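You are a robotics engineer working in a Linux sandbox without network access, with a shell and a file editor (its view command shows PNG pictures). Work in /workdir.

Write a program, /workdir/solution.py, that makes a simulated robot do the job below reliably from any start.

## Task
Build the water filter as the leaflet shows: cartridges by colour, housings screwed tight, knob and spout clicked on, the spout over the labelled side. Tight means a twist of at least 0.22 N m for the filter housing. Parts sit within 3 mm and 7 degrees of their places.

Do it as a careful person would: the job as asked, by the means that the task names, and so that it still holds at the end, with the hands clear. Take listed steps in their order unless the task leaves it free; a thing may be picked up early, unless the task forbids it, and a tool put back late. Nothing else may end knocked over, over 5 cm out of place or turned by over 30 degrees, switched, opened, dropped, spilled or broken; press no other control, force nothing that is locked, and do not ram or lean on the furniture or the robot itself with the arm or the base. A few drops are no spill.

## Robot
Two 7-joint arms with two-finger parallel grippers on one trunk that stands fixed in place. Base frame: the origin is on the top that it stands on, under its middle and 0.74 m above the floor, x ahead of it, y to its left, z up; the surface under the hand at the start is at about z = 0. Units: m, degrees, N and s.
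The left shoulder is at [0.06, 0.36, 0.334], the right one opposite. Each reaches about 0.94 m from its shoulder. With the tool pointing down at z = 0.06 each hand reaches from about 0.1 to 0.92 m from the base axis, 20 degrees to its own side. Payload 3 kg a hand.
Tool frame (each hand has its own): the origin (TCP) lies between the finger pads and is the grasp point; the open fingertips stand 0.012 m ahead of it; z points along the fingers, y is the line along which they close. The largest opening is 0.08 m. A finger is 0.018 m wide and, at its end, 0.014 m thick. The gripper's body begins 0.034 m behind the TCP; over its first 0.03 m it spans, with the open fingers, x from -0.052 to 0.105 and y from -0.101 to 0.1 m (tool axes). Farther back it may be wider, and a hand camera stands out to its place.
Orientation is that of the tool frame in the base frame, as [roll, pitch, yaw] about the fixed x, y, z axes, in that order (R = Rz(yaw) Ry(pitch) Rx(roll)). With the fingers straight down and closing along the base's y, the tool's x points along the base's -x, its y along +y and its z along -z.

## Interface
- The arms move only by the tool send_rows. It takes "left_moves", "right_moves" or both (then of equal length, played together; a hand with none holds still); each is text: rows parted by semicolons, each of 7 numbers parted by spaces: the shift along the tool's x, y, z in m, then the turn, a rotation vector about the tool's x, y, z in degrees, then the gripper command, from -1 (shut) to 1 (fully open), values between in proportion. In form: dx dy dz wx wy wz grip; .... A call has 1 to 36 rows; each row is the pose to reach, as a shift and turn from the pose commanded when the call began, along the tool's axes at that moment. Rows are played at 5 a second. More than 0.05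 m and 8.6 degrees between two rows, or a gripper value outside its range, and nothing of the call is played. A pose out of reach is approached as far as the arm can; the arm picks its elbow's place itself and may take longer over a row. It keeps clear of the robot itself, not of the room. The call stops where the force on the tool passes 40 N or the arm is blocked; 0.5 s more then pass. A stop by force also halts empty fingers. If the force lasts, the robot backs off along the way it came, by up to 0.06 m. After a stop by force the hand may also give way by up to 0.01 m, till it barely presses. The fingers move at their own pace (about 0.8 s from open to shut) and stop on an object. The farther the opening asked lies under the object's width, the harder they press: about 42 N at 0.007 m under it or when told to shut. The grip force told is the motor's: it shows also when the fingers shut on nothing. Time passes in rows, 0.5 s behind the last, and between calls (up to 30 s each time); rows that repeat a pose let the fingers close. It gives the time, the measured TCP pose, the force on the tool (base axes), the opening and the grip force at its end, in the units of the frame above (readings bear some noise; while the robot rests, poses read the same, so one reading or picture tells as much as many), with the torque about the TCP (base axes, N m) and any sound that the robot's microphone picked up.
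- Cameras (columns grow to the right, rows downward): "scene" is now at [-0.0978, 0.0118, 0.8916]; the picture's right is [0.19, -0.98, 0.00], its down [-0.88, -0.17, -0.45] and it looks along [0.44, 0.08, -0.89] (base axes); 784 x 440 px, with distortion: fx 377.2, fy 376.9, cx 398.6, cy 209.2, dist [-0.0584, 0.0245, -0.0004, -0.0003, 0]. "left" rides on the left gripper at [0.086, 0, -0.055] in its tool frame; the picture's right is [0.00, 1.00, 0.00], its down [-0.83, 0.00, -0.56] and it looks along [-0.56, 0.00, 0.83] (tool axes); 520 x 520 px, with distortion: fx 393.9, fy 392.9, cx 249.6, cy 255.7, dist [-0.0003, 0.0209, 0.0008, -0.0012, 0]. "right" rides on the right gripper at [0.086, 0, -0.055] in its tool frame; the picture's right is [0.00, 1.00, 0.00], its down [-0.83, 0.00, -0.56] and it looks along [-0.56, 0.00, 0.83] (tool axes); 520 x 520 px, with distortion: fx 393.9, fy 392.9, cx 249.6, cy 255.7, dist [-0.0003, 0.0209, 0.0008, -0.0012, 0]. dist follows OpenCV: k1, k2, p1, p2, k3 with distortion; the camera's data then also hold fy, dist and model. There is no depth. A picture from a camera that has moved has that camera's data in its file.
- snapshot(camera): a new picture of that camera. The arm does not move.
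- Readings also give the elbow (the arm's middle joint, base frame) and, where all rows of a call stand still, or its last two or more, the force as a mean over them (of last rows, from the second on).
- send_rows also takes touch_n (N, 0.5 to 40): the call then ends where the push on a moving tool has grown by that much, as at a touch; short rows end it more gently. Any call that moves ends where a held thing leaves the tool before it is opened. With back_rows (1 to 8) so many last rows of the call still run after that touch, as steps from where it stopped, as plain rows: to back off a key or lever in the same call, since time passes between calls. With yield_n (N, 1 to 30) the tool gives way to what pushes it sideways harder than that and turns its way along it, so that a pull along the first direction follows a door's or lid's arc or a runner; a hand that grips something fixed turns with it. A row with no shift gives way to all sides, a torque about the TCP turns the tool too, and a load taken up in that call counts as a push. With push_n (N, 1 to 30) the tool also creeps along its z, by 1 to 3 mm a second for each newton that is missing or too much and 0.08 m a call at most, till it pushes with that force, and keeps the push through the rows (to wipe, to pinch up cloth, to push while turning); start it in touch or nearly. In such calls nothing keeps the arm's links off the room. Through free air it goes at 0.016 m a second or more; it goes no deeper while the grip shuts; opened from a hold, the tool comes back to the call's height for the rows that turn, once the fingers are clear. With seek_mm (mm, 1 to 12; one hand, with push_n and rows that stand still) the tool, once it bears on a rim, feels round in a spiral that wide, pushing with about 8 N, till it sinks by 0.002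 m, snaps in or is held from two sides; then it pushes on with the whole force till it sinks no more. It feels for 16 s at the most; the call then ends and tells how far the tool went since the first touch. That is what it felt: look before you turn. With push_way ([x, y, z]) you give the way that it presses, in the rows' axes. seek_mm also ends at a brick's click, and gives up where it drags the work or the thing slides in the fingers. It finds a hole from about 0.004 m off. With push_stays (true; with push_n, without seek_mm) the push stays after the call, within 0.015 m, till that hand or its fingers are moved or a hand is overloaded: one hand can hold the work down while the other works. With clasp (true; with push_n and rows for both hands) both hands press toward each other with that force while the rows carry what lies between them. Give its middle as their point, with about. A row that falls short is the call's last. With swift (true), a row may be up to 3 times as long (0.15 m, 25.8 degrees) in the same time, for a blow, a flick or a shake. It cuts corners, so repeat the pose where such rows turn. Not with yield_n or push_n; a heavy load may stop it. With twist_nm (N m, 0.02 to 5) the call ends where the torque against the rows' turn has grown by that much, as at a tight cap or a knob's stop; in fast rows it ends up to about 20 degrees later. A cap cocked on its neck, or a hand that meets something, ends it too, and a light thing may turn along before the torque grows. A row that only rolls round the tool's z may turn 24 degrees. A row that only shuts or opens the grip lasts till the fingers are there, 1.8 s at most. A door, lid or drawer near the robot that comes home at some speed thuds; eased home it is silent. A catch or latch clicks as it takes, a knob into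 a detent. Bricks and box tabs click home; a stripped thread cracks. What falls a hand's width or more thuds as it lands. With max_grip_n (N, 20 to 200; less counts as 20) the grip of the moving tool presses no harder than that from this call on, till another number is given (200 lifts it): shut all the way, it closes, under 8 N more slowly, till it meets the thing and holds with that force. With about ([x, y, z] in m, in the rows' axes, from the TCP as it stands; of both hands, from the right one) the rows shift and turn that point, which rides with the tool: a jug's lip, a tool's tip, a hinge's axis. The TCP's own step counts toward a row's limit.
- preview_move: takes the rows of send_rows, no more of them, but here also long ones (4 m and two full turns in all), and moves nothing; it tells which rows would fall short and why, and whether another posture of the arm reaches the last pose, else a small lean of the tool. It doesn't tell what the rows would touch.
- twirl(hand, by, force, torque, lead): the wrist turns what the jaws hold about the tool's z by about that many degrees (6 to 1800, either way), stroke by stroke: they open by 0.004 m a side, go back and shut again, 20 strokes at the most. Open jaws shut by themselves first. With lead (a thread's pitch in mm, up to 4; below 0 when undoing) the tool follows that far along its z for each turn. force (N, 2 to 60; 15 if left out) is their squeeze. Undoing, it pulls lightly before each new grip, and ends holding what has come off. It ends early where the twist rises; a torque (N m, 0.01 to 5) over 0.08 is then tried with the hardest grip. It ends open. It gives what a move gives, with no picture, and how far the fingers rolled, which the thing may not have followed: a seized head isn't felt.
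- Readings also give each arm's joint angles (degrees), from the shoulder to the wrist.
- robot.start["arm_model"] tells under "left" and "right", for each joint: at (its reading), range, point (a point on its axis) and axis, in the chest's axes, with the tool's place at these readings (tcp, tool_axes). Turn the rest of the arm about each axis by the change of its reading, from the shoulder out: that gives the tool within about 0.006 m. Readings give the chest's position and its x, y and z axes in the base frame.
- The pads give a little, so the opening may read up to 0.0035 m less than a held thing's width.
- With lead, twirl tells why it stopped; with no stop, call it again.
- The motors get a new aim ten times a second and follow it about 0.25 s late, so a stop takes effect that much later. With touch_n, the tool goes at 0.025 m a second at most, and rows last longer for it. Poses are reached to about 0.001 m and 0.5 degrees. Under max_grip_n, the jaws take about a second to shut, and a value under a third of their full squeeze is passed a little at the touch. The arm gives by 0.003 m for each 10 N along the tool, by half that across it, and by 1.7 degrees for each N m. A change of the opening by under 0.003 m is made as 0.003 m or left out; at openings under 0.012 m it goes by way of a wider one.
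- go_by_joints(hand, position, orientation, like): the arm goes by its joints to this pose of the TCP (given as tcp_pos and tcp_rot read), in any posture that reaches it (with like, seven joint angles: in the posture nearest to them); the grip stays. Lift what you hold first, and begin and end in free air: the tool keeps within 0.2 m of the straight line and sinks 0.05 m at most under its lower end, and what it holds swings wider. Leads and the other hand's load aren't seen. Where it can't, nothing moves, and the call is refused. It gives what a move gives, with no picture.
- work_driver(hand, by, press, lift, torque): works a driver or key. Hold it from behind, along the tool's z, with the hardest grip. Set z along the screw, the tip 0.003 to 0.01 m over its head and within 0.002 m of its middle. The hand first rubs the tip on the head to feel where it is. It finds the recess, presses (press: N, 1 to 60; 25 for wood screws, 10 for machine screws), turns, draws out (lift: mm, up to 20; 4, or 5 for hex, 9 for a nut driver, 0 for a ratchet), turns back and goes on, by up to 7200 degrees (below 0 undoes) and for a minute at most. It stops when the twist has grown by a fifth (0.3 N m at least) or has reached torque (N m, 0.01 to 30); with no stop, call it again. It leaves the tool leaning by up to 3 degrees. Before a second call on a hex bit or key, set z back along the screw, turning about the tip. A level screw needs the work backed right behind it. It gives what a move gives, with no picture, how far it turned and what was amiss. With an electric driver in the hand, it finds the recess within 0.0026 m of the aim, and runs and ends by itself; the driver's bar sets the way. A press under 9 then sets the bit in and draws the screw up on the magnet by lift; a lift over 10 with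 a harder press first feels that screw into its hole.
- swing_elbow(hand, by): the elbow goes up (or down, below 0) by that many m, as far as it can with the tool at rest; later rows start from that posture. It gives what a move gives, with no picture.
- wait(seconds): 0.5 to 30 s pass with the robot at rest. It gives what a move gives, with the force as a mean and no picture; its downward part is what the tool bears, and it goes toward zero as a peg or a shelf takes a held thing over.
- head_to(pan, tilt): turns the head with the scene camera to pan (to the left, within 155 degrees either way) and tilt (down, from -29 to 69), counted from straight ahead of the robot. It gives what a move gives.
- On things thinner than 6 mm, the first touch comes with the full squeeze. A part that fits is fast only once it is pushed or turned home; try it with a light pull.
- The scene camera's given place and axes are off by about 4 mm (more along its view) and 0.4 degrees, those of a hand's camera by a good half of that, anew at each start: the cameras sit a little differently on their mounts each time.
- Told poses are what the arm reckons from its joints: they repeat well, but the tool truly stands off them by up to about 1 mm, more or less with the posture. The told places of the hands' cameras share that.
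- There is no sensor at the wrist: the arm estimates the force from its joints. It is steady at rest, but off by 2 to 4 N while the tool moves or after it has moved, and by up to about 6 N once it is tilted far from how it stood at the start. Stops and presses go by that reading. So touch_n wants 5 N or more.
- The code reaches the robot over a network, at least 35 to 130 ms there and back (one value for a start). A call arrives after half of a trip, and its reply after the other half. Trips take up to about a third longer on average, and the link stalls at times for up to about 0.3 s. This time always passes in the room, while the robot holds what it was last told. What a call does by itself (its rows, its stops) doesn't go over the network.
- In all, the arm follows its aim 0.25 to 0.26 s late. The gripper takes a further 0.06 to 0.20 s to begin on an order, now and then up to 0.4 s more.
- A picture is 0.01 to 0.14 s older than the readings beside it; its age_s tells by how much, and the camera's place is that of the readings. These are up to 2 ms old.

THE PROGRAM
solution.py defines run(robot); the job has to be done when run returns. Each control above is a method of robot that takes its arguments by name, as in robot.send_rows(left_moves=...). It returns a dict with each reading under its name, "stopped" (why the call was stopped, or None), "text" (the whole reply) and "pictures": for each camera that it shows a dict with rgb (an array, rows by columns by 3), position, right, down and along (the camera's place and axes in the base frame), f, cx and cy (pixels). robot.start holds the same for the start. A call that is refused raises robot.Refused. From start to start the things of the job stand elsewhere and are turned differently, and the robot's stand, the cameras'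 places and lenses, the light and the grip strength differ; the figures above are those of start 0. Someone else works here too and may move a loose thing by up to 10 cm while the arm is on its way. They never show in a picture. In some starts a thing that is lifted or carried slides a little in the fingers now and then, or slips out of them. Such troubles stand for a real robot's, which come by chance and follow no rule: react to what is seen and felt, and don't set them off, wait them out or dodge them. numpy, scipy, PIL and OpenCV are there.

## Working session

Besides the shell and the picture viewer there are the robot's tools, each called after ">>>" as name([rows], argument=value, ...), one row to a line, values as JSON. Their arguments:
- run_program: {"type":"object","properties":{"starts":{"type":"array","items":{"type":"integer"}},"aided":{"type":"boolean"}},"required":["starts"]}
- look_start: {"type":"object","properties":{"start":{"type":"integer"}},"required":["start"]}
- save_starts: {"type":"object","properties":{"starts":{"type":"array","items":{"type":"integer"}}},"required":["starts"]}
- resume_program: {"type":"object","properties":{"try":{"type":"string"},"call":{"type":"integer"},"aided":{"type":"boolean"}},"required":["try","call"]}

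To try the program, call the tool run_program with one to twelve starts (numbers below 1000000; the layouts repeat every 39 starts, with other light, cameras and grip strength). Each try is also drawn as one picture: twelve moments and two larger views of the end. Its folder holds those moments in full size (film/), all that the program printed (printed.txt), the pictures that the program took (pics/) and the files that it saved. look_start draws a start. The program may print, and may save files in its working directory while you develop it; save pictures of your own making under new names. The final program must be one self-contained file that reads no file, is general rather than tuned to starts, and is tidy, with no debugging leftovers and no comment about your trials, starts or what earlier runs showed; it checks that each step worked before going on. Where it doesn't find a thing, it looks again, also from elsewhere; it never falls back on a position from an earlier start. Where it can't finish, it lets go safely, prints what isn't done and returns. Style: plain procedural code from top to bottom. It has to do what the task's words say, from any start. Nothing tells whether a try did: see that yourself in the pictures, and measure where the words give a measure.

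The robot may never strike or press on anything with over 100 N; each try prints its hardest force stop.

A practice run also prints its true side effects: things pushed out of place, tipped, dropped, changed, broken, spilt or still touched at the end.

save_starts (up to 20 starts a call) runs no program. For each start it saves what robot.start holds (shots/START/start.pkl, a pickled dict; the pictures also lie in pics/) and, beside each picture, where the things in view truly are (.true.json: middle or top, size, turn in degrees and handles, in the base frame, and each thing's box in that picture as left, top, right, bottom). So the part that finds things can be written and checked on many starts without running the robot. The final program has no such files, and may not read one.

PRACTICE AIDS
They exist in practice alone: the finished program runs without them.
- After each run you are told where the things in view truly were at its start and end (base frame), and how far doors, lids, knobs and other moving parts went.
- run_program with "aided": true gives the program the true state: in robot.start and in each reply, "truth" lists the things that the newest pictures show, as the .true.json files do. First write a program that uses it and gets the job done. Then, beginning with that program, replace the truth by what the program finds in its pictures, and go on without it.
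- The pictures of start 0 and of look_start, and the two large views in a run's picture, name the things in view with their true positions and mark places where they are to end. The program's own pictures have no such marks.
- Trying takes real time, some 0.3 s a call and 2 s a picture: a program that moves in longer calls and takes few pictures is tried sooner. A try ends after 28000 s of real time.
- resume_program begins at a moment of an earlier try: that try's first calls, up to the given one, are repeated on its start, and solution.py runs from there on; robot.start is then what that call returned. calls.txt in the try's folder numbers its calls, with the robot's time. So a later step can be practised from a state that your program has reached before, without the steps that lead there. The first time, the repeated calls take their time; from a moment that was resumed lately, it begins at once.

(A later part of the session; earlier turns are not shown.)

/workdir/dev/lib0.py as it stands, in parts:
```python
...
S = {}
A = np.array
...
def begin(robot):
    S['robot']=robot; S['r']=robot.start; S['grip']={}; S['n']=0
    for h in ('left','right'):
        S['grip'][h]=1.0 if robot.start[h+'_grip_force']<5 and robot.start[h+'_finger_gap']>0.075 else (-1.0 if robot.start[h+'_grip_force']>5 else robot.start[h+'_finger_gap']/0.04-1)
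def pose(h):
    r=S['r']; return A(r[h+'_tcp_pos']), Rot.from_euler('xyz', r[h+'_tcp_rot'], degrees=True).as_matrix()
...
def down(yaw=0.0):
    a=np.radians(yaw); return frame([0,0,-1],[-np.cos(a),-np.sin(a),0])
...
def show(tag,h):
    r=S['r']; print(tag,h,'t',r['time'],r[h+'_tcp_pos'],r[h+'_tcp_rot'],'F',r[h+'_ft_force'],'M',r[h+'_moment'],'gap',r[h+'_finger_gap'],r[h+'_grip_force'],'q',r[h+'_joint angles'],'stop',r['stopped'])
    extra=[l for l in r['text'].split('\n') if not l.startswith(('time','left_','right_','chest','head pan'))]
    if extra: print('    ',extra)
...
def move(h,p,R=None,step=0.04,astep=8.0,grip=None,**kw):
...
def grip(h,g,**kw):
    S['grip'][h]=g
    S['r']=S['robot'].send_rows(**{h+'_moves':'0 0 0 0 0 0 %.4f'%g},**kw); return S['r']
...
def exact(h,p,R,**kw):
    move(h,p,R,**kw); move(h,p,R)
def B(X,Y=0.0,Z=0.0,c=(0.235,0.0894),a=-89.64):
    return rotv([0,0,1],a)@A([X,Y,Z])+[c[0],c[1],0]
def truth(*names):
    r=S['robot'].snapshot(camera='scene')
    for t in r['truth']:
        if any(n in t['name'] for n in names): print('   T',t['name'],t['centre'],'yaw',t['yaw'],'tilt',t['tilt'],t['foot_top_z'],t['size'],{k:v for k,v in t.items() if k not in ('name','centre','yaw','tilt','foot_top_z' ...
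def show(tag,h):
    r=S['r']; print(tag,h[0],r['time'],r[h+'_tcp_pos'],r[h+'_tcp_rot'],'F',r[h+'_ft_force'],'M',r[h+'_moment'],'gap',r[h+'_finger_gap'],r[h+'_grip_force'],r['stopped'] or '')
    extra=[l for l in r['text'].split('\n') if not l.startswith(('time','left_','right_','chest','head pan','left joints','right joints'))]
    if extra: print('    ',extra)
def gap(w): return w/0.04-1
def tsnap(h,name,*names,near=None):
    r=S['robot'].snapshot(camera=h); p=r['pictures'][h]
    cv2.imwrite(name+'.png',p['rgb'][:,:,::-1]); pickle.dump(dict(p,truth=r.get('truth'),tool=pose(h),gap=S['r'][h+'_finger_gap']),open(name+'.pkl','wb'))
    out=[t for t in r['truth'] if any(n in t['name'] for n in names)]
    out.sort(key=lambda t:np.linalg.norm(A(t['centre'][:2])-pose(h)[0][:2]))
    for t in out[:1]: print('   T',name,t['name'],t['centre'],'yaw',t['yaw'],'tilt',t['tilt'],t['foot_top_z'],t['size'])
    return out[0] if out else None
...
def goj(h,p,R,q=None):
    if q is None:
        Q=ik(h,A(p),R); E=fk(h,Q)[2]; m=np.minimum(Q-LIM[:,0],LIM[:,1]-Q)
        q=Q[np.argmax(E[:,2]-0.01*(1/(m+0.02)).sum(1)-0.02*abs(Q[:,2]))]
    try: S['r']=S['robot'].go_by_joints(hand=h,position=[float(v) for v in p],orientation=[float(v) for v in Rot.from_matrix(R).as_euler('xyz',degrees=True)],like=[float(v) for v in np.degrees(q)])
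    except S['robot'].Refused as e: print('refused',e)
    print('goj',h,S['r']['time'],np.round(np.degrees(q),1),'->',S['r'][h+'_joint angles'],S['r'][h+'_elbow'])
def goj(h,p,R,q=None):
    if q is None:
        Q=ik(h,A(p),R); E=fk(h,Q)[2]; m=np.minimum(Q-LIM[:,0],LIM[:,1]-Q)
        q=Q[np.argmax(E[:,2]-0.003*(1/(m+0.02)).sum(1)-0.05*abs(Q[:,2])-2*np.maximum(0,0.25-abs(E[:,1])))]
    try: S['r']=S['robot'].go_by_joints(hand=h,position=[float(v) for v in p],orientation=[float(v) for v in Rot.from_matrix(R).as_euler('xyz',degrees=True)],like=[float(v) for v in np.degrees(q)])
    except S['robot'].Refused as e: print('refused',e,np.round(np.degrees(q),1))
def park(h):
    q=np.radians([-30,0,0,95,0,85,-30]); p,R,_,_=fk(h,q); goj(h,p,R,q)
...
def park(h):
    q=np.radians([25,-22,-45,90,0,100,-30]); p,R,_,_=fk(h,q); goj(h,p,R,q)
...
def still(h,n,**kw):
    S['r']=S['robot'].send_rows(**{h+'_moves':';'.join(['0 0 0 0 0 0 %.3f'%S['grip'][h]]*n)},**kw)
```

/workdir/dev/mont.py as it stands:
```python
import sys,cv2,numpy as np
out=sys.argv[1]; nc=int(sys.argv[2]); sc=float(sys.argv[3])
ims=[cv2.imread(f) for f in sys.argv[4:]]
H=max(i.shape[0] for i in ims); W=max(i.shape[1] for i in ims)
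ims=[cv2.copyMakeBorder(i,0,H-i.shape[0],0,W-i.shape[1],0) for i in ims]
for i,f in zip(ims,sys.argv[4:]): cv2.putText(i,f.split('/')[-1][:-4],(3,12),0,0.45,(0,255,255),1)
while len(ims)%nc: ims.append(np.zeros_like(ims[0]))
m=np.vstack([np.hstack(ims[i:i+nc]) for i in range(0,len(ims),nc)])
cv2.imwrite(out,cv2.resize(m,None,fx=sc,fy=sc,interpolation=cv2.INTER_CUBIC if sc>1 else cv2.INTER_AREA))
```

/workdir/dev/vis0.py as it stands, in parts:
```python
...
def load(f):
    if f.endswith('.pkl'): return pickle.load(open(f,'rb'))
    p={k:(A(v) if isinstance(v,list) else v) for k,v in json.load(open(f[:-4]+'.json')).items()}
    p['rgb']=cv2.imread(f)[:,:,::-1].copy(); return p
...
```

View /workdir/view/a.png

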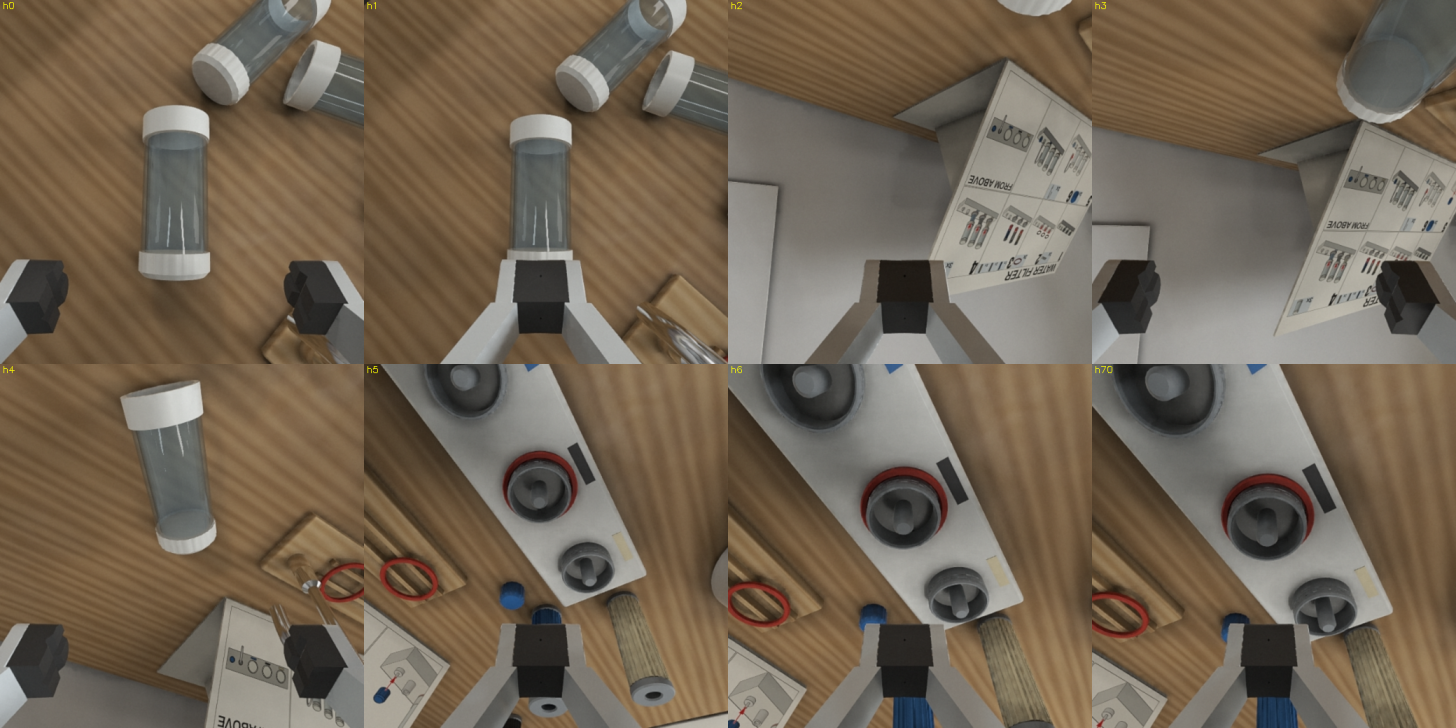

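View /workdir/view/b.png

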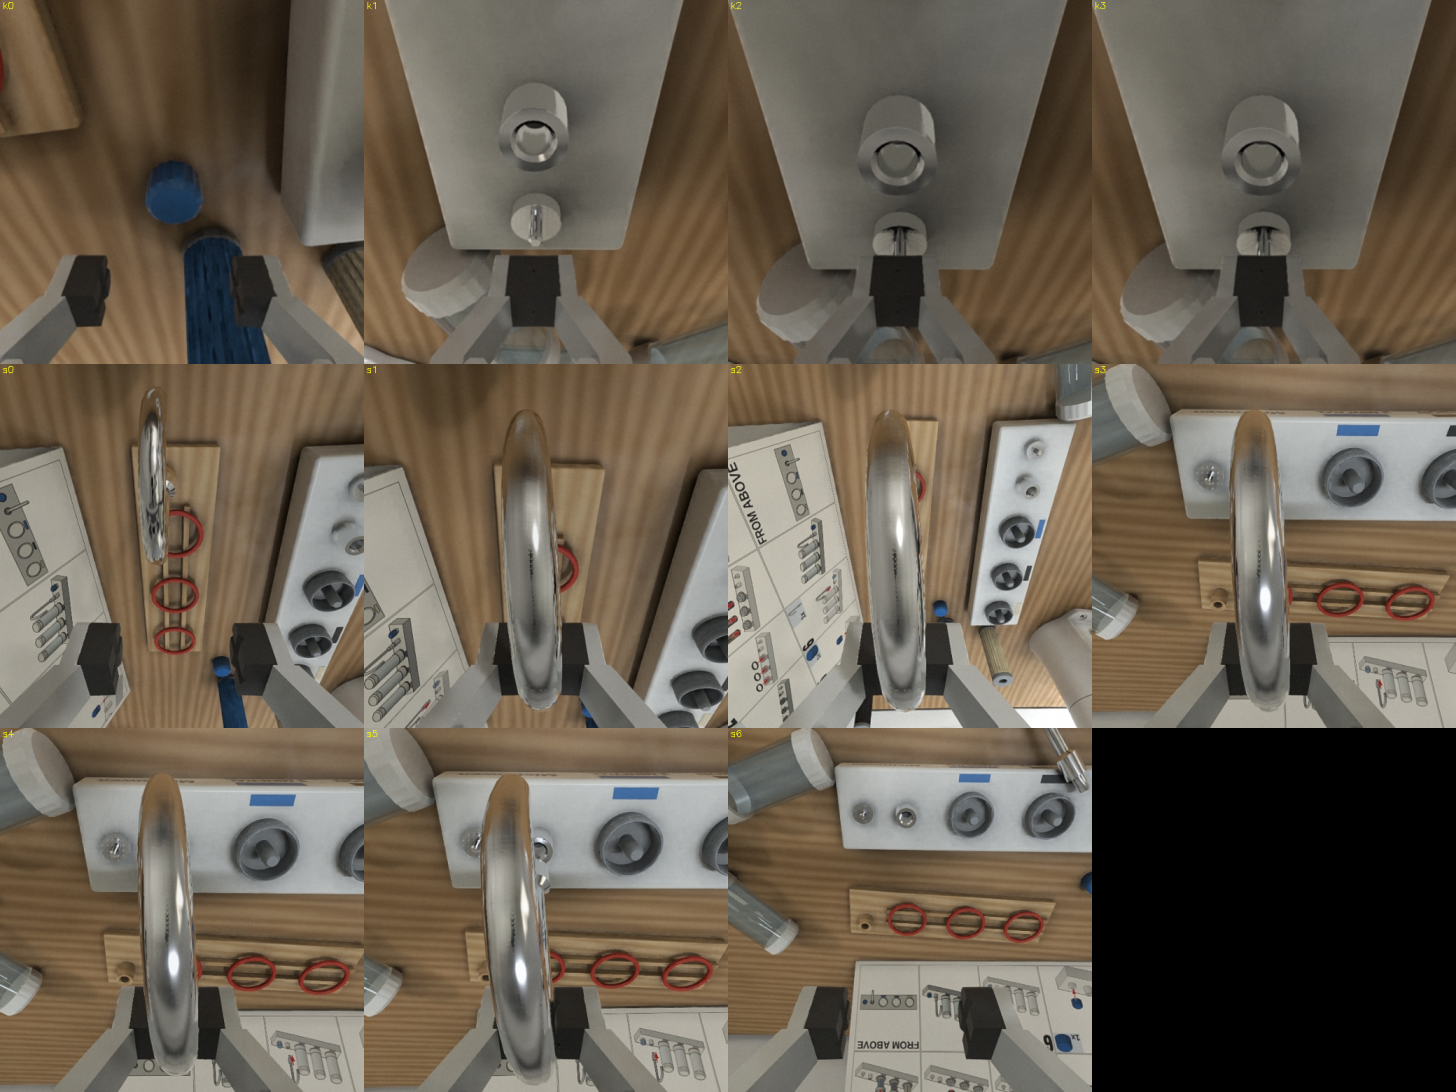

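View /workdir/start0/pics/000_scene.png

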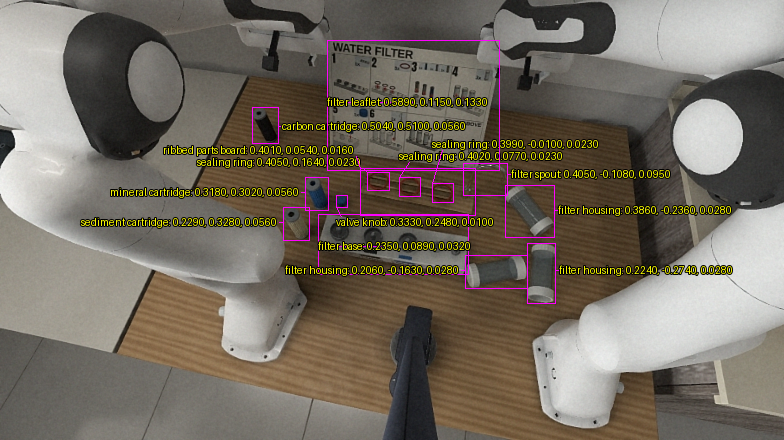

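```bash
cd /workdir; cat > dev/t1.py <<'E'
import json,cv2,numpy as np
ims=[]
for s in (2,23,24,28,36,37,38):
    T=json.load(open(f'shots/{s}/pics/000_scene.true.json'))
    T=T if isinstance(T,list) else T.get('things',T)
    im=cv2.imread(f'shots/{s}/pics/000_scene.png')
    if s in(2,23): 
        for t in T: print(s,{k:v for k,v in t.items()})
    for t in T:
        if 'housing' in t['name'] and t['foot_top_z'][1]>0.1:
            b=[v for k,v in t.items() if 'box' in k][0]; cx,cy=int((b[0]+b[2])/2),int((b[1]+b[3])/2)
            ims.append(cv2.resize(im[cy-40:cy+40,cx-40:cx+40],None,fx=2.5,fy=2.5,interpolation=cv2.INTER_CUBIC)); print(s,t['centre'],t['tilt'])
cv2.imwrite('view/a.png',np.hstack(ims))
E
python3 dev/t1.py | cut -c1-260
```

```text
2 {'name': 'filter base', 'centre': [0.277, -0.278, 0.032], 'size': [0.36, 0.09, 0.064], 'yaw': 88.0, 'tilt': 0, 'foot_top_z': [0.0, 0.064], 'box': [432, 231, 563, 267]}
2 {'name': 'sealing ring', 'centre': [0.379, 0.209, 0.023], 'size': [0.057, 0.057, 0.005], 'yaw': -86.0, 'tilt': 0, 'foot_top_z': [0.02, 0.025], 'box': [320, 211, 339, 227]}
2 {'name': 'sediment cartridge', 'centre': [0.26, 0.275, 0.056], 'size': [0.037, 0.037, 0.112], 'yaw': 2.0, 'tilt': 0, 'foot_top_z': [0.0, 0.112], 'box': [286, 237, 310, 265]}
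2 {'name': 'sealing ring', 'centre': [0.385, 0.122, 0.023], 'size': [0.057, 0.057, 0.005], 'yaw': -86.0, 'tilt': 0, 'foot_top_z': [0.02, 0.025], 'box': [348, 208, 367, 226]}
2 {'name': 'carbon cartridge', 'centre': [0.275, 0.476, 0.056], 'size': [0.037, 0.037, 0.112], 'yaw': 22.0, 'tilt': 0, 'foot_top_z': [0.0, 0.112], 'box': [212, 232, 243, 261]}
2 {'name': 'sealing ring', 'centre': [0.391, 0.036, 0.023], 'size': [0.057, 0.057, 0.005], 'yaw': -86.0, 'tilt': 0, 'foot_top_z': [0.02, 0.025], 'box': [377, 207, 396, 224]}
2 {'name': 'mineral cartridge', 'centre': [0.427, 0.331, 0.056], 'size': [0.037, 0.037, 0.112], 'yaw': -6.0, 'tilt': 0, 'foot_top_z': [0.0, 0.112], 'box': [276, 185, 299, 214]}
2 {'name': 'filter housing', 'centre': [0.408, -0.207, 0.065], 'size': [0.057, 0.057, 0.13], 'yaw': -23.0, 'tilt': 0, 'foot_top_z': [0.0, 0.13], 'box': [455, 182, 482, 221]}
2 {'name': 'filter housing', 'centre': [0.41, -0.371, 0.028], 'size': [0.057, 0.057, 0.13], 'yaw': -83.0, 'tilt': 90, 'foot_top_z': [0.0, 0.057], 'box': [496, 196, 543, 219]}
2 {'name': 'filter housing', 'centre': [0.562, -0.274, 0.028], 'size': [0.057, 0.057, 0.13], 'yaw': -139.0, 'tilt': 90, 'foot_top_z': [0.0, 0.057], 'box': [461, 149, 502, 186]}
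2 {'name': 'valve knob', 'centre': [0.491, 0.264, 0.01], 'size': [0.028, 0.028, 0.02], 'yaw': -127.0, 'tilt': 0, 'foot_top_z': [0.0, 0.02], 'box': [311, 186, 321, 195]}
2 {'name': 'filter spout', 'centre': [0.408, -0.061, 0.095], 'size': [0.018, 0.085, 0.163], 'yaw': 4.0, 'tilt': 3, 'foot_top_z': [0.012, 0.178], 'box': [404, 180, 436, 212]}
2 {'name': 'filter leaflet', 'centre': [0.664, 0.087, 0.133], 'size': [0.42, 0.193, 0.265], 'yaw': -87.0, 'tilt': 0, 'foot_top_z': [0.0, 0.265], 'box': [293, 73, 438, 175]}
2 {'name': 'ribbed parts board', 'centre': [0.387, 0.099, 0.016], 'size': [0.3, 0.08, 0.032], 'yaw': -86.0, 'tilt': 0, 'foot_top_z': [0.0, 0.032], 'box': [316, 204, 416, 235]}
2 {'name': 'milk pan', 'centre': [0.44, -0.76, 0.189], 'size': [0.288, 0.145, 0.098], 'yaw': -170.0, 'tilt': 0, 'foot_top_z': [0.14, 0.238], 'handles': [[0.357, -0.778, 0.216]], 'box': [627, 123, 690, 175]}
2 {'name': 'rice canister', 'centre': [0.69, -0.74, 0.208], 'size': [0.106, 0.106, 0.135], 'yaw': -90.0, 'tilt': 0, 'foot_top_z': [0.14, 0.275], 'box': [608, 88, 659, 126]}
2 [0.408, -0.207, 0.065] 0
23 {'name': 'filter base', 'centre': [0.299, 0.036, 0.032], 'size': [0.36, 0.09, 0.064], 'yaw': 104.0, 'tilt': 0, 'foot_top_z': [0.0, 0.064], 'box': [352, 199, 475, 238]}
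23 {'name': 'sealing ring', 'centre': [0.486, 0.248, 0.023], 'size': [0.057, 0.057, 0.005], 'yaw': -99.0, 'tilt': 0, 'foot_top_z': [0.02, 0.025], 'box': [350, 151, 367, 166]}
23 {'name': 'sediment cartridge', 'centre': [0.346, 0.349, 0.056], 'size': [0.037, 0.037, 0.112], 'yaw': -134.0, 'tilt': 0, 'foot_top_z': [0.0, 0.112], 'box': [304, 169, 325, 194]}
23 {'name': 'sealing ring', 'centre': [0.472, 0.162, 0.023], 'size': [0.057, 0.057, 0.005], 'yaw': -99.0, 'tilt': 0, 'foot_top_z': [0.02, 0.025], 'box': [374, 158, 392, 173]}
23 {'name': 'carbon cartridge', 'centre': [0.436, 0.435, 0.056], 'size': [0.037, 0.037, 0.112], 'yaw': 59.0, 'tilt': 0, 'foot_top_z': [0.0, 0.112], 'box': [286, 142, 308, 171]}
23 {'name': 'sealing ring', 'centre': [0.458, 0.077, 0.023], 'size': [0.057, 0.057, 0.005], 'yaw': -99.0, 'tilt': 0, 'foot_top_z': [0.02, 0.025], 'box': [399, 165, 417, 180]}
23 {'name': 'mineral cartridge', 'centre': [0.281, 0.307, 0.056], 'size': [0.037, 0.037, 0.112], 'yaw': -177.0, 'tilt': 0, 'foot_top_z': [0.0, 0.112], 'box': [312, 190, 333, 218]}
23 {'name': 'filter housing', 'centre': [0.151, -0.169, 0.028], 'size': [0.057, 0.057, 0.13], 'yaw': -93.0, 'tilt': 90, 'foot_top_z': [0.0, 0.057], 'box': [453, 261, 505, 292]}
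23 {'name': 'filter housing', 'centre': [0.348, -0.331, 0.028], 'size': [0.057, 0.057, 0.13], 'yaw': 57.0, 'tilt': 90, 'foot_top_z': [0.0, 0.057], 'box': [513, 201, 561, 243]}
23 {'name': 'filter housing', 'centre': [0.349, -0.202, 0.065], 'size': [0.057, 0.057, 0.13], 'yaw': -111.0, 'tilt': 0, 'foot_top_z': [0.0, 0.13], 'box': [482, 191, 513, 227]}
23 {'name': 'valve knob', 'centre': [0.618, 0.3, 0.01], 'size': [0.028, 0.028, 0.02], 'yaw': 115.0, 'tilt': 0, 'foot_top_z': [0.0, 0.02], 'box': [349, 124, 358, 133]}
23 {'name': 'filter spout', 'centre': [0.453, -0.022, 0.095], 'size': [0.018, 0.085, 0.163], 'yaw': -9.0, 'tilt': 3, 'foot_top_z': [0.012, 0.178], 'box': [425, 148, 457, 176]}
23 {'name': 'filter leaflet', 'centre': [0.665, 0.039, 0.133], 'size': [0.42, 0.193, 0.265], 'yaw': -92.0, 'tilt': 0, 'foot_top_z': [0.0, 0.265], 'box': [364, 46, 509, 161]}
23 {'name': 'ribbed parts board', 'centre': [0.469, 0.14, 0.016], 'size': [0.3, 0.08, 0.032], 'yaw': -99.0, 'tilt': 0, 'foot_top_z': [0.0, 0.032], 'box': [344, 148, 436, 193]}
23 [0.349, -0.202, 0.065] 0
24 [0.258, -0.223, 0.065] 0
28 [0.277, -0.218, 0.065] 0
36 [0.287, -0.196, 0.065] 0
37 [0.233, -0.277, 0.065] 0
38 [0.383, -0.377, 0.065] 0
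```

View /workdir/view/a.png

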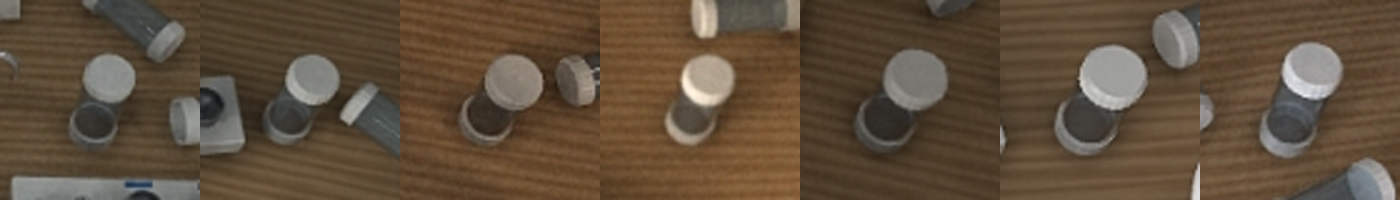

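```bash
cd /workdir; cat > dev/e9.py <<'E'
def housing(robot):
    h='right'; park('left'); b=lambda X,Y=0,Z=0: B(X,Y,Z,(0.299,0.036),104)
    R=down(-99); off=R[:,1]*0.026; c=A([0.472,0.162,0])+off; X=-0.135
    goj(h,c+[0,0,0.3],R); move(h,c+[0,0,0.05],R,grip=gap(0.016)); move(h,c+[0,0,0.033],R,step=0.01)
    grip(h,-1,max_grip_n=20); move(h,c+[0,0,0.25],R)
    R2=down(0); o2=R2[:,1]*0.025
    goj(h,b(X,0,0.25)+o2,R2); move(h,b(X,0,0.08)+o2,R2); move(h,b(X,0,0.066)+o2,R2,step=0.007); show('ring',h)
    grip(h,gap(0.012)); move(h,b(X,0,0.2)+o2,R2); tsnap(h,'w','ring')
    R=down(0); p=A([0.349,-0.202,0]); move(h,p+[0,0,0.2],R,grip=1); tsnap(h,'h4','housing'); move(h,p+[0,0,0.119],R); grip(h,-1,max_grip_n=200); show('grip',h)
    move(h,p+[0,0,0.22],R); show('up',h); tsnap(h,'h4b','housing'); exact(h,b(X,0,0.185),R); tsnap(h,'h5','housing')
    move(h,b(X,0,0.15),R,step=0.004,touch_n=6); show('touch',h); tsnap(h,'h6','housing')
    still(h,4,push_n=8); show('push',h); tsnap(h,'h6b','housing')
    for i in range(4):
        S['r']=robot.twirl(hand=h,by=360,force=30,torque=0.3,lead=3); show('twirl',h); tsnap(h,'h7%d'%i,'housing'); truth('base')
def rest(robot):
    h='left'; park('right'); b=lambda X,Y=0,Z=0: B(X,Y,Z,(0.277,-0.278),88)
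    R=down(-46+0); c=A([0.491,0.264,0]); R=down(134); goj(h,c+[0,0,0.25],R); move(h,c+[0,0,0.06],R,grip=gap(0.045)); tsnap(h,'k0','knob'); move(h,c+[0,0,0.017],R,step=0.01,touch_n=10); show('at',h)
    grip(h,-1,max_grip_n=200); show('grip',h); move(h,c+[0,0,0.3],R); tsnap(h,'k0b','knob'); X=0.152
    R=down(-92); goj(h,b(X,0,0.3),R); move(h,b(X,0,0.09),R); exact(h,b(X,0,0.08),R); tsnap(h,'k1','knob')
    move(h,b(X,0,0.055),R,step=0.003,touch_n=6); show('touch',h); tsnap(h,'k2','knob')
    for f in (10,20,28): still(h,6,push_n=f); show('push',h)
    tsnap(h,'k3','knob'); move(h,pose(h)[0]+[0,0,0.006],R,step=0.002,touch_n=5); show('pull',h)
    grip(h,gap(0.045)); move(h,b(X,0,0.3),R); tsnap(h,'k4','knob')
    park('left'); h='right'
    R=down(-86); c=A([0.3962,-0.039,0]); goj(h,c+[0,0,0.3],R); move(h,c+[0,0,0.21],R,grip=gap(0.04)); tsnap(h,'s0','spout'); move(h,c+[0,0,0.15],R,step=0.02); show('at',h)
    grip(h,-1,max_grip_n=200); show('grip',h); tsnap(h,'s1','spout'); move(h,c+[0,0,0.19],R,step=0.01); show('up',h); move(h,c+[0,0,0.33],R); t=tsnap(h,'s2','spout')
    X=0.105; R=down(-2); goj(h,b(X,0,0.33),R); exact(h,b(X,0,0.21),R); tsnap(h,'s3','spout'); show('over',h)
def run(robot):
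    begin(robot)
    if any(abs(t['centre'][0]-0.299)<0.002 and 'base' in t['name'] for t in robot.start['truth']): housing(robot)
    else: rest(robot)
E
cat dev/lib0.py dev/e9.py > solution.py
```

```text
(no output)
```

>>> run_program(starts=[23,2], aided=true)

```text
start 23: the program ran to its end; ended at 139 s after 37 calls; force stops 1, the hardest at 40 N; side effects: none; picture: runs/014_start23/film.png
truly, at the start (base frame, m): filter base middle [0.299, 0.036, 0.032], turned 104.0 degrees; sealing ring middle [0.486, 0.248, 0.023], turned -99.0 degrees; sediment cartridge middle [0.346, 0.349, 0.056], turned -134.0 degrees; sealing ring middle [0.472, 0.162, 0.023], turned -99.0 degrees; carbon cartridge middle [0.436, 0.435, 0.056], turned 59.0 degrees; sealing ring middle [0.458, 0.077, 0.023], turned -99.0 degrees; mineral cartridge middle [0.281, 0.307, 0.056], turned -177.0 degrees; filter housing middle [0.151, -0.169, 0.028], turned -93.0 degrees; filter housing middle [0.348, -0.331, 0.028], turned 57.0 degrees; filter housing middle [0.349, -0.202, 0.065], turned -111.0 degrees; valve knob middle [0.618, 0.3, 0.01], turned 115.0 degrees; filter spout middle [0.453, -0.022, 0.095], turned -9.0 degrees; filter leaflet middle [0.665, 0.039, 0.133], turned -92.0 degrees; ribbed parts board middle [0.469, 0.14, 0.016], turned -99.0 degrees
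truly, at the end (base frame, m): filter base middle [0.299, 0.035, 0.032], turned 104.0 degrees; sealing ring middle [0.486, 0.248, 0.023], turned -99.0 degrees; sediment cartridge middle [0.346, 0.349, 0.056], turned -134.0 degrees; sealing ring middle [0.332, -0.095, 0.039], turned -2.0 degrees; carbon cartridge middle [0.436, 0.435, 0.056], turned 59.0 degrees; sealing ring middle [0.458, 0.077, 0.023], turned -99.0 degrees; mineral cartridge middle [0.281, 0.307, 0.056], turned -177.0 degrees; filter housing middle [0.151, -0.169, 0.028], turned -93.0 degrees; filter housing middle [0.348, -0.331, 0.028], turned 57.0 degrees; filter housing middle [0.332, -0.096, 0.107], turned -120.0 degrees; valve knob middle [0.618, 0.3, 0.01], turned 115.0 degrees; filter spout middle [0.453, -0.022, 0.095], turned -9.0 degrees; ribbed parts board middle [0.469, 0.14, 0.016], turned -99.0 degrees; filter leaflet middle [0.665, 0.039, 0.133], turned -92.0 degrees
0.3494, -0.2018, 0.1191] [-179.9, 0.2, -179.9] F [0.4, 0.0, 0.2] M [-0.04, -0.04, 0.1] gap 0.0554 37.6
up r 32.4 [0.349, -0.2024, 0.2202] [-179.9, 0.1, 180.0] F [1.6, -0.2, 0.2] M [-0.05, 0.12, 0.0] gap 0.0554 38.1
   T h4b filter housing [0.348, -0.203, 0.166] yaw -111.0 tilt 0 [0.1, 0.231] [0.057, 0.057, 0.13]
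   T h5 filter housing [0.331, -0.095, 0.132] yaw -111.0 tilt 0 [0.066, 0.197] [0.057, 0.057, 0.13]
touch r 36.4 [0.3318, -0.0957, 0.1703] [179.5, -0.1, 179.7] F [0.4, -1.6, 1.3] M [0.11, 0.06, 0.08] gap 0.0554 37.6
     ["stopped in row 6 (right hand): the force on the tool changed by as much as was asked; the commanded pose now lies on the row's line, as far along as the tool got"]
   T h6 filter housing [0.332, -0.096, 0.116] yaw -111.0 tilt 0 [0.051, 0.181] [0.057, 0.057, 0.13]
push r 37.9 [0.3318, -0.0956, 0.1703] [179.5, -0.1, -179.8] F [-1.0, -3.6, 6.3] M [0.37, 0.12, 0.02] gap 0.0554 37.6
   T h6b filter housing [0.332, -0.096, 0.116] yaw -111.0 tilt 0 [0.051, 0.181] [0.057, 0.057, 0.13]
twirl r 66.0 [0.3318, -0.0957, 0.1679] [-180.0, 0.4, -179.6] F [-2.0, 0.0, 0.5] M [-0.05, -0.27, 0.01] gap 0.0707 0.1
     ['fingers rolled: 360.0', 'strokes: 3']
   T h70 filter housing [0.332, -0.096, 0.113] yaw -111.0 tilt 0 [0.048, 0.178] [0.057, 0.057, 0.13]
   T filter base [0.299, 0.035, 0.032] yaw 104.0 tilt 0 [0.0, 0.064] [0.36, 0.09, 0.064] {}
twirl r 96.1 [0.3317, -0.0959, 0.1642] [179.7, 0.1, 179.8] F [0.6, -0.6, 0.3] M [-0.01, -0.03, 0.0] gap 0.0707 0.0
     ['fingers rolled: 360.0', 'strokes: 3']
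   T h71 filter housing [0.332, -0.096, 0.11] yaw -112.0 tilt 0 [0.045, 0.175] [0.057, 0.057, 0.13]
   T filter base [0.299, 0.035, 0.032] yaw 104.0 tilt 0 [0.0, 0.064] [0.36, 0.09, 0.064] {}
twirl r 125.2 [0.3316, -0.0959, 0.1617] [-179.3, 0.6, 179.6] F [-0.6, -1.3, 1.1] M [0.17, -0.08, 0.04] gap 0.0707 0.1
     ['fingers rolled: 360.0', 'strokes: 3']
   T h72 filter housing [0.332, -0.096, 0.107] yaw -112.0 tilt 0 [0.042, 0.172] [0.057, 0.057, 0.13]
   T filter base [0.299, 0.035, 0.032] yaw 104.0 tilt 0 [0.0, 0.064] [0.36, 0.09, 0.064] {}
twirl r 138.3 [0.3316, -0.0959, 0.1614] [-179.3, 0.7, 173.4] F [-1.1, 1.6, 0.9] M [-0.25, -0.2, 0.04] gap 0.0707 0.0
     ['fingers rolled: 1.0', 'strokes: 2', 'stopped: the twist at the wrist rose to the torque asked for']
   T h73 filter housing [0.332, -0.096, 0.107] yaw -120.0 tilt 0 [0.042, 0.172] [0.057, 0.057, 0.13]
   T filter base [0.299, 0.035, 0.032] yaw 104.0 tilt 0 [0.0, 0.064] [0.36, 0.09, 0.064] {}

start 2: the program ran to its end; ended at 60 s after 37 calls; force stops 0; side effects: wf spout is still touched; picture: runs/014_start2/film.png
truly, at the start (base frame, m): filter base middle [0.277, -0.278, 0.032], turned 88.0 degrees; sealing ring middle [0.379, 0.209, 0.023], turned -86.0 degrees; sediment cartridge middle [0.26, 0.275, 0.056], turned 2.0 degrees; sealing ring middle [0.385, 0.122, 0.023], turned -86.0 degrees; carbon cartridge middle [0.275, 0.476, 0.056], turned 22.0 degrees; sealing ring middle [0.391, 0.036, 0.023], turned -86.0 degrees; mineral cartridge middle [0.427, 0.331, 0.056], turned -6.0 degrees; filter housing middle [0.408, -0.207, 0.065], turned -23.0 degrees; filter housing middle [0.41, -0.371, 0.028], turned -83.0 degrees; filter housing middle [0.562, -0.274, 0.028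], turned -139.0 degrees; valve knob middle [0.491, 0.264, 0.01], turned -127.0 degrees; filter spout middle [0.408, -0.061, 0.095], turned 4.0 degrees; filter leaflet middle [0.664, 0.087, 0.133], turned -87.0 degrees; ribbed parts board middle [0.387, 0.099, 0.016], turned -86.0 degrees; milk pan middle [0.44, -0.76, 0.189], turned -170.0 degrees; rice canister middle [0.69, -0.74, 0.208], turned -90.0 degrees
truly, at the end (base frame, m): filter base middle [0.277, -0.278, 0.032], turned 88.0 degrees; sealing ring middle [0.378, 0.209, 0.023], turned -87.0 degrees; sediment cartridge middle [0.26, 0.275, 0.056], turned 2.0 degrees; sealing ring middle [0.383, 0.122, 0.023], turned -87.0 degrees; carbon cartridge middle [0.275, 0.476, 0.056], turned 22.0 degrees; sealing ring middle [0.386, 0.035, 0.023], turned -87.0 degrees; mineral cartridge middle [0.427, 0.331, 0.056], turned -6.0 degrees; filter housing middle [0.408, -0.207, 0.065], turned -23.0 degrees; filter housing middle [0.41, -0.371, 0.028], turned -83.0 degrees; filter housing middle [0.562, -0.274, 0.028], turned -139.0 degrees; valve knob middle [0.283, -0.126, 0.055], turned 10.0 degrees; filter spout middle [0.301, -0.169, 0.156], turned 93.0 degrees; ribbed parts board middle [0.384, 0.099, 0.016], turned -87.0 degrees
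   T k0 valve knob [0.491, 0.264, 0.01] yaw -127.0 tilt 0 [0.0, 0.02] [0.028, 0.028, 0.02]
at l 12.9 [0.491, 0.2651, 0.0174] [179.9, -0.2, -45.9] F [0.4, 1.7, 1.1] M [-0.04, 0.02, 0.04] gap 0.045 0.0
grip l 14.1 [0.491, 0.2651, 0.0175] [179.9, -0.2, -45.9] F [0.6, 1.7, 1.3] M [-0.03, 0.04, 0.04] gap 0.0269 38.3
   T k0b valve knob [0.491, 0.262, 0.292] yaw -127.0 tilt 0 [0.282, 0.302] [0.028, 0.028, 0.02]
   T k1 valve knob [0.282, -0.124, 0.072] yaw 7.0 tilt 0 [0.062, 0.083] [0.028, 0.028, 0.02]
touch l 25.9 [0.2827, -0.1259, 0.0721] [180.0, 0.1, 87.9] F [0.9, -1.5, -0.2] M [0.22, -0.07, 0.1] gap 0.0269 37.8
     ["stopped in row 5 (left hand): the force on the tool changed by as much as was asked; the commanded pose now lies on the row's line, as far along as the tool got"]
   T k2 valve knob [0.283, -0.124, 0.065] yaw 7.0 tilt 2 [0.054, 0.075] [0.028, 0.028, 0.02]
push l 27.8 [0.283, -0.127, 0.0635] [179.9, 0.1, 87.8] F [3.1, -2.7, 8.6] M [0.2, 0.04, 0.12] gap 0.0269 38.0
push l 29.6 [0.283, -0.1276, 0.0627] [179.8, 0.3, 87.8] F [1.3, 0.1, 21.3] M [0.19, 0.08, 0.07] gap 0.0269 38.2
push l 31.3 [0.2832, -0.1278, 0.0595] [179.8, 0.4, 87.7] F [0.7, 2.5, 26.2] M [0.13, 0.1, -0.07] gap 0.0269 37.5
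     ['heard: snap']
   T k3 valve knob [0.283, -0.126, 0.055] yaw 10.0 tilt 0 [0.045, 0.065] [0.028, 0.028, 0.02]
pull l 32.8 [0.2832, -0.1278, 0.0594] [-179.9, -0.4, 88.1] F [3.1, -3.6, 9.5] M [0.01, 0.08, -0.02] gap 0.0268 38.1
   T k4 valve knob [0.283, -0.126, 0.055] yaw 10.0 tilt 0 [0.045, 0.065] [0.028, 0.028, 0.02]
   T s0 filter spout [0.408, -0.061, 0.095] yaw 4.0 tilt 3 [0.012, 0.178] [0.018, 0.085, 0.163]
at r 47.1 [0.3962, -0.0391, 0.15] [180.0, 0.0, 93.6] F [1.3, 0.3, 1.9] M [0.05, 0.23, -0.01] gap 0.04 0.0
grip r 48.3 [0.3963, -0.0391, 0.15] [179.9, -0.1, 93.6] F [1.6, 0.4, 1.9] M [0.08, 0.2, -0.03] gap 0.0093 37.6
   T s1 filter spout [0.403, -0.06, 0.096] yaw 9.0 tilt 3 [0.014, 0.178] [0.018, 0.085, 0.163]
up r 50.0 [0.3964, -0.0395, 0.1898] [-179.6, -0.1, 94.1] F [-0.9, 0.2, 0.0] M [0.02, -0.05, -0.25] gap 0.0093 38.0
   T s2 filter spout [0.402, -0.06, 0.276] yaw 10.0 tilt 2 [0.194, 0.358] [0.018, 0.085, 0.163]
   T s3 filter spout [0.301, -0.169, 0.156] yaw 93.0 tilt 3 [0.073, 0.239] [0.018, 0.085, 0.163]
over r 60.0 [0.2809, -0.1724, 0.2103] [-179.9, -0.4, 177.8] F [1.1, -1.0, 1.3] M [0.21, -0.06, -0.1] gap 0.0093 37.6
```

```bash
cd /workdir; cat runs/014_start23/calls.txt | tail -22 | cut -c1-150; tail -8 runs/014_start2/calls.txt | cut -c1-150; R=runs/014_start23; Q=runs/014_start2; python3 dev/mont.py view/a.png 4 0.75 $R/w.png $R/h4.png $R/h4b.png $R/h5.png $R/h6.png $R/h73.png $Q/k0b.png $Q/k1.png $Q/k4.png $Q/s0.png $Q/s2.png $Q/s3.png
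```

```text
16 31.2 s send_rows
17 32.4 s send_rows
18 32.5 s snapshot
19 33.7 s send_rows
20 34.5 s send_rows
21 34.6 s snapshot
22 36.4 s send_rows
23 36.5 s snapshot
24 37.9 s send_rows
25 38.0 s snapshot
26 66.0 s twirl
27 66.1 s snapshot
28 66.2 s snapshot
29 96.1 s twirl
30 96.2 s snapshot
31 96.4 s snapshot
32 125.2 s twirl
33 125.3 s snapshot
34 125.4 s snapshot
35 138.3 s twirl
36 138.4 s snapshot
37 138.5 s snapshot
30 48.4 s snapshot
31 50.0 s send_rows
32 51.3 s send_rows
33 51.4 s snapshot
34 57.9 s go_by_joints
35 59.2 s send_rows
36 60.0 s send_rows
37 60.1 s snapshot
```

View /workdir/view/a.png

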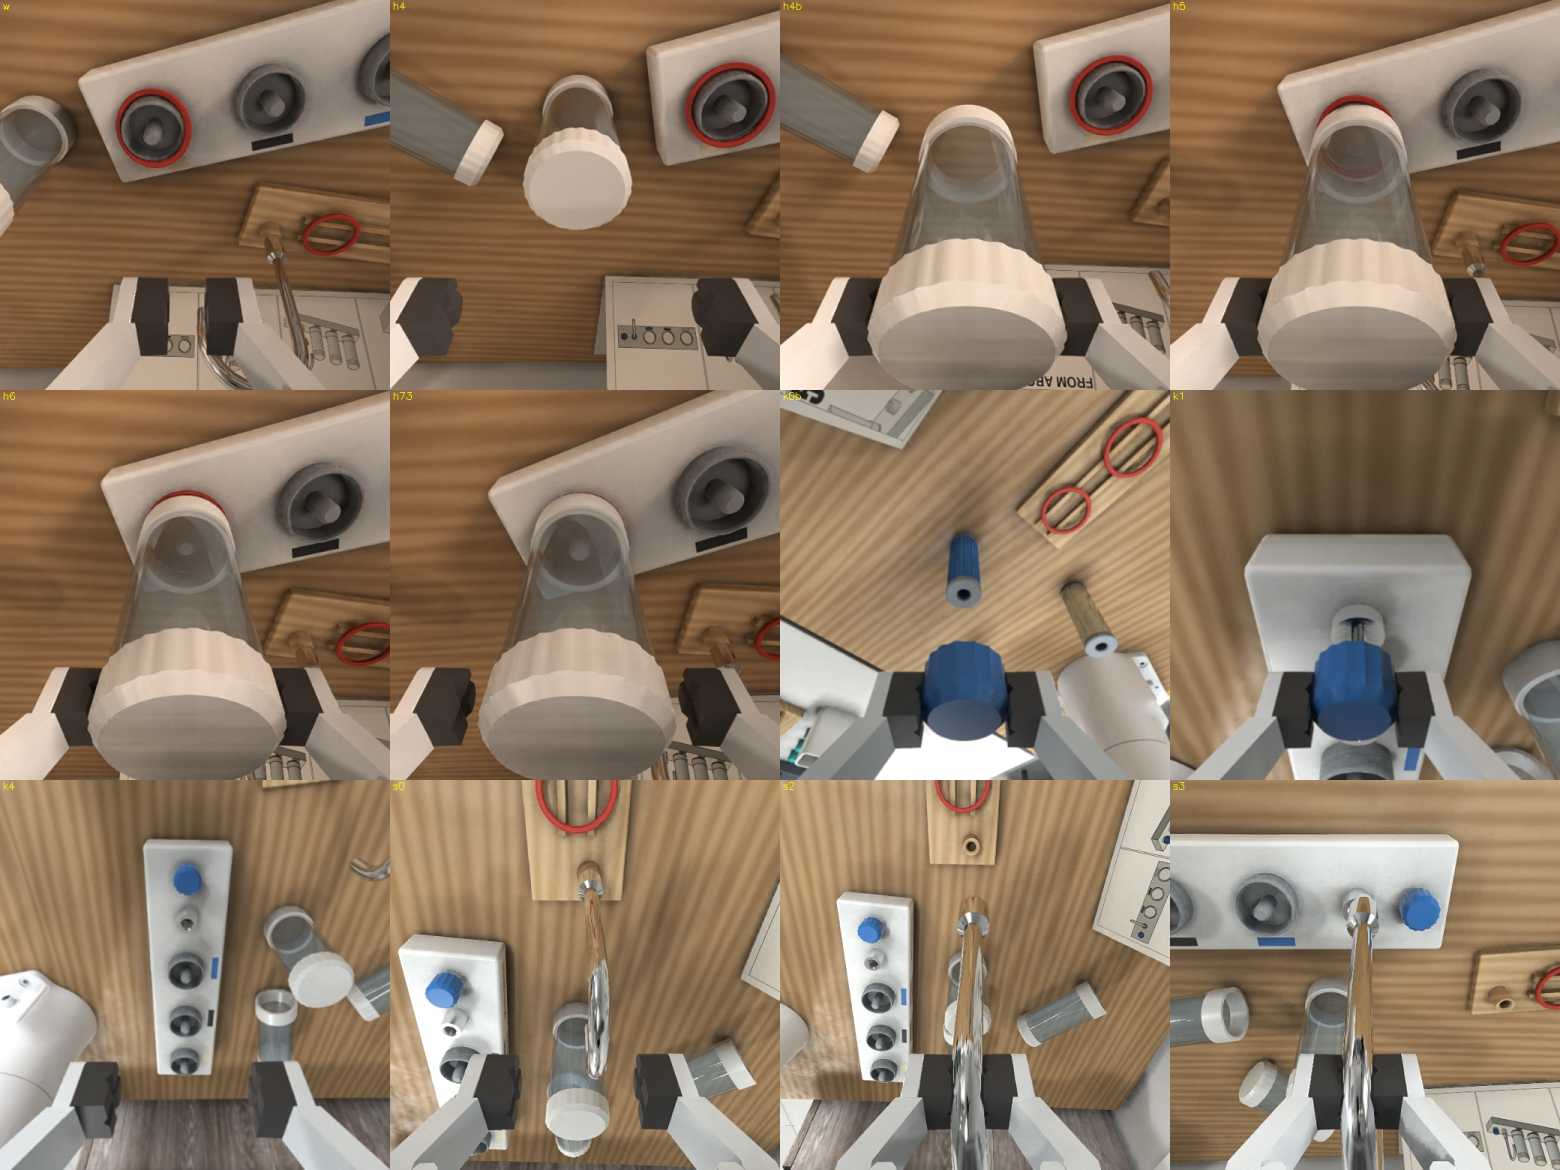

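```bash
cd /workdir; cat > dev/e10.py <<'E'
def run(robot):
    begin(robot); h='right'; S['grip'][h]=1
    p,R=pose(h); print(robot.start['right_joint angles'])
    still(h,3); show('open',h)
    grip(h,-1,max_grip_n=200); still(h,3); show('grip',h)
    for i in range(14):
        S['r']=robot.send_rows(right_moves=';'.join(['0 0 0 0 0 1.5 -1']*3)); r=S['r']
        T=robot.snapshot(camera='right')['truth']
        print(i,r['right_tcp_rot'],r['right_joint angles'][6],r['right_moment'],r['right_ft_force'],[(t['yaw'],t['centre']) for t in T if 'base' in t['name'] or ('housing' in t['name'] and t['centre'][2]>0.1)],[l for l in r['text'].split('\n') if 'heard' in l])
    grip(h,0.8); still(h,3); show('open',h)
E
cat dev/lib0.py dev/e10.py > solution.py; ls runs/005_start0 | head -50; python3 dev/mont.py view/a.png 3 1 runs/005_start0/r9.png runs/005_start0/r10.png runs/014_start2/s0.png runs/014_start2/s1.png runs/014_start2/s2.png runs/014_start2/s3.png
```

```text
b0.pkl
b0.png
b1.pkl
b1.png
b2.pkl
b2.png
b3.pkl
b3.png
b4.pkl
b4.png
b5.pkl
b5.png
b6.pkl
b6.png
b7.pkl
b7.png
b8.pkl
b8.png
calls.txt
film
film.png
pics
printed.txt
r10.pkl
r10.png
r9.pkl
r9.png
solution.py
```

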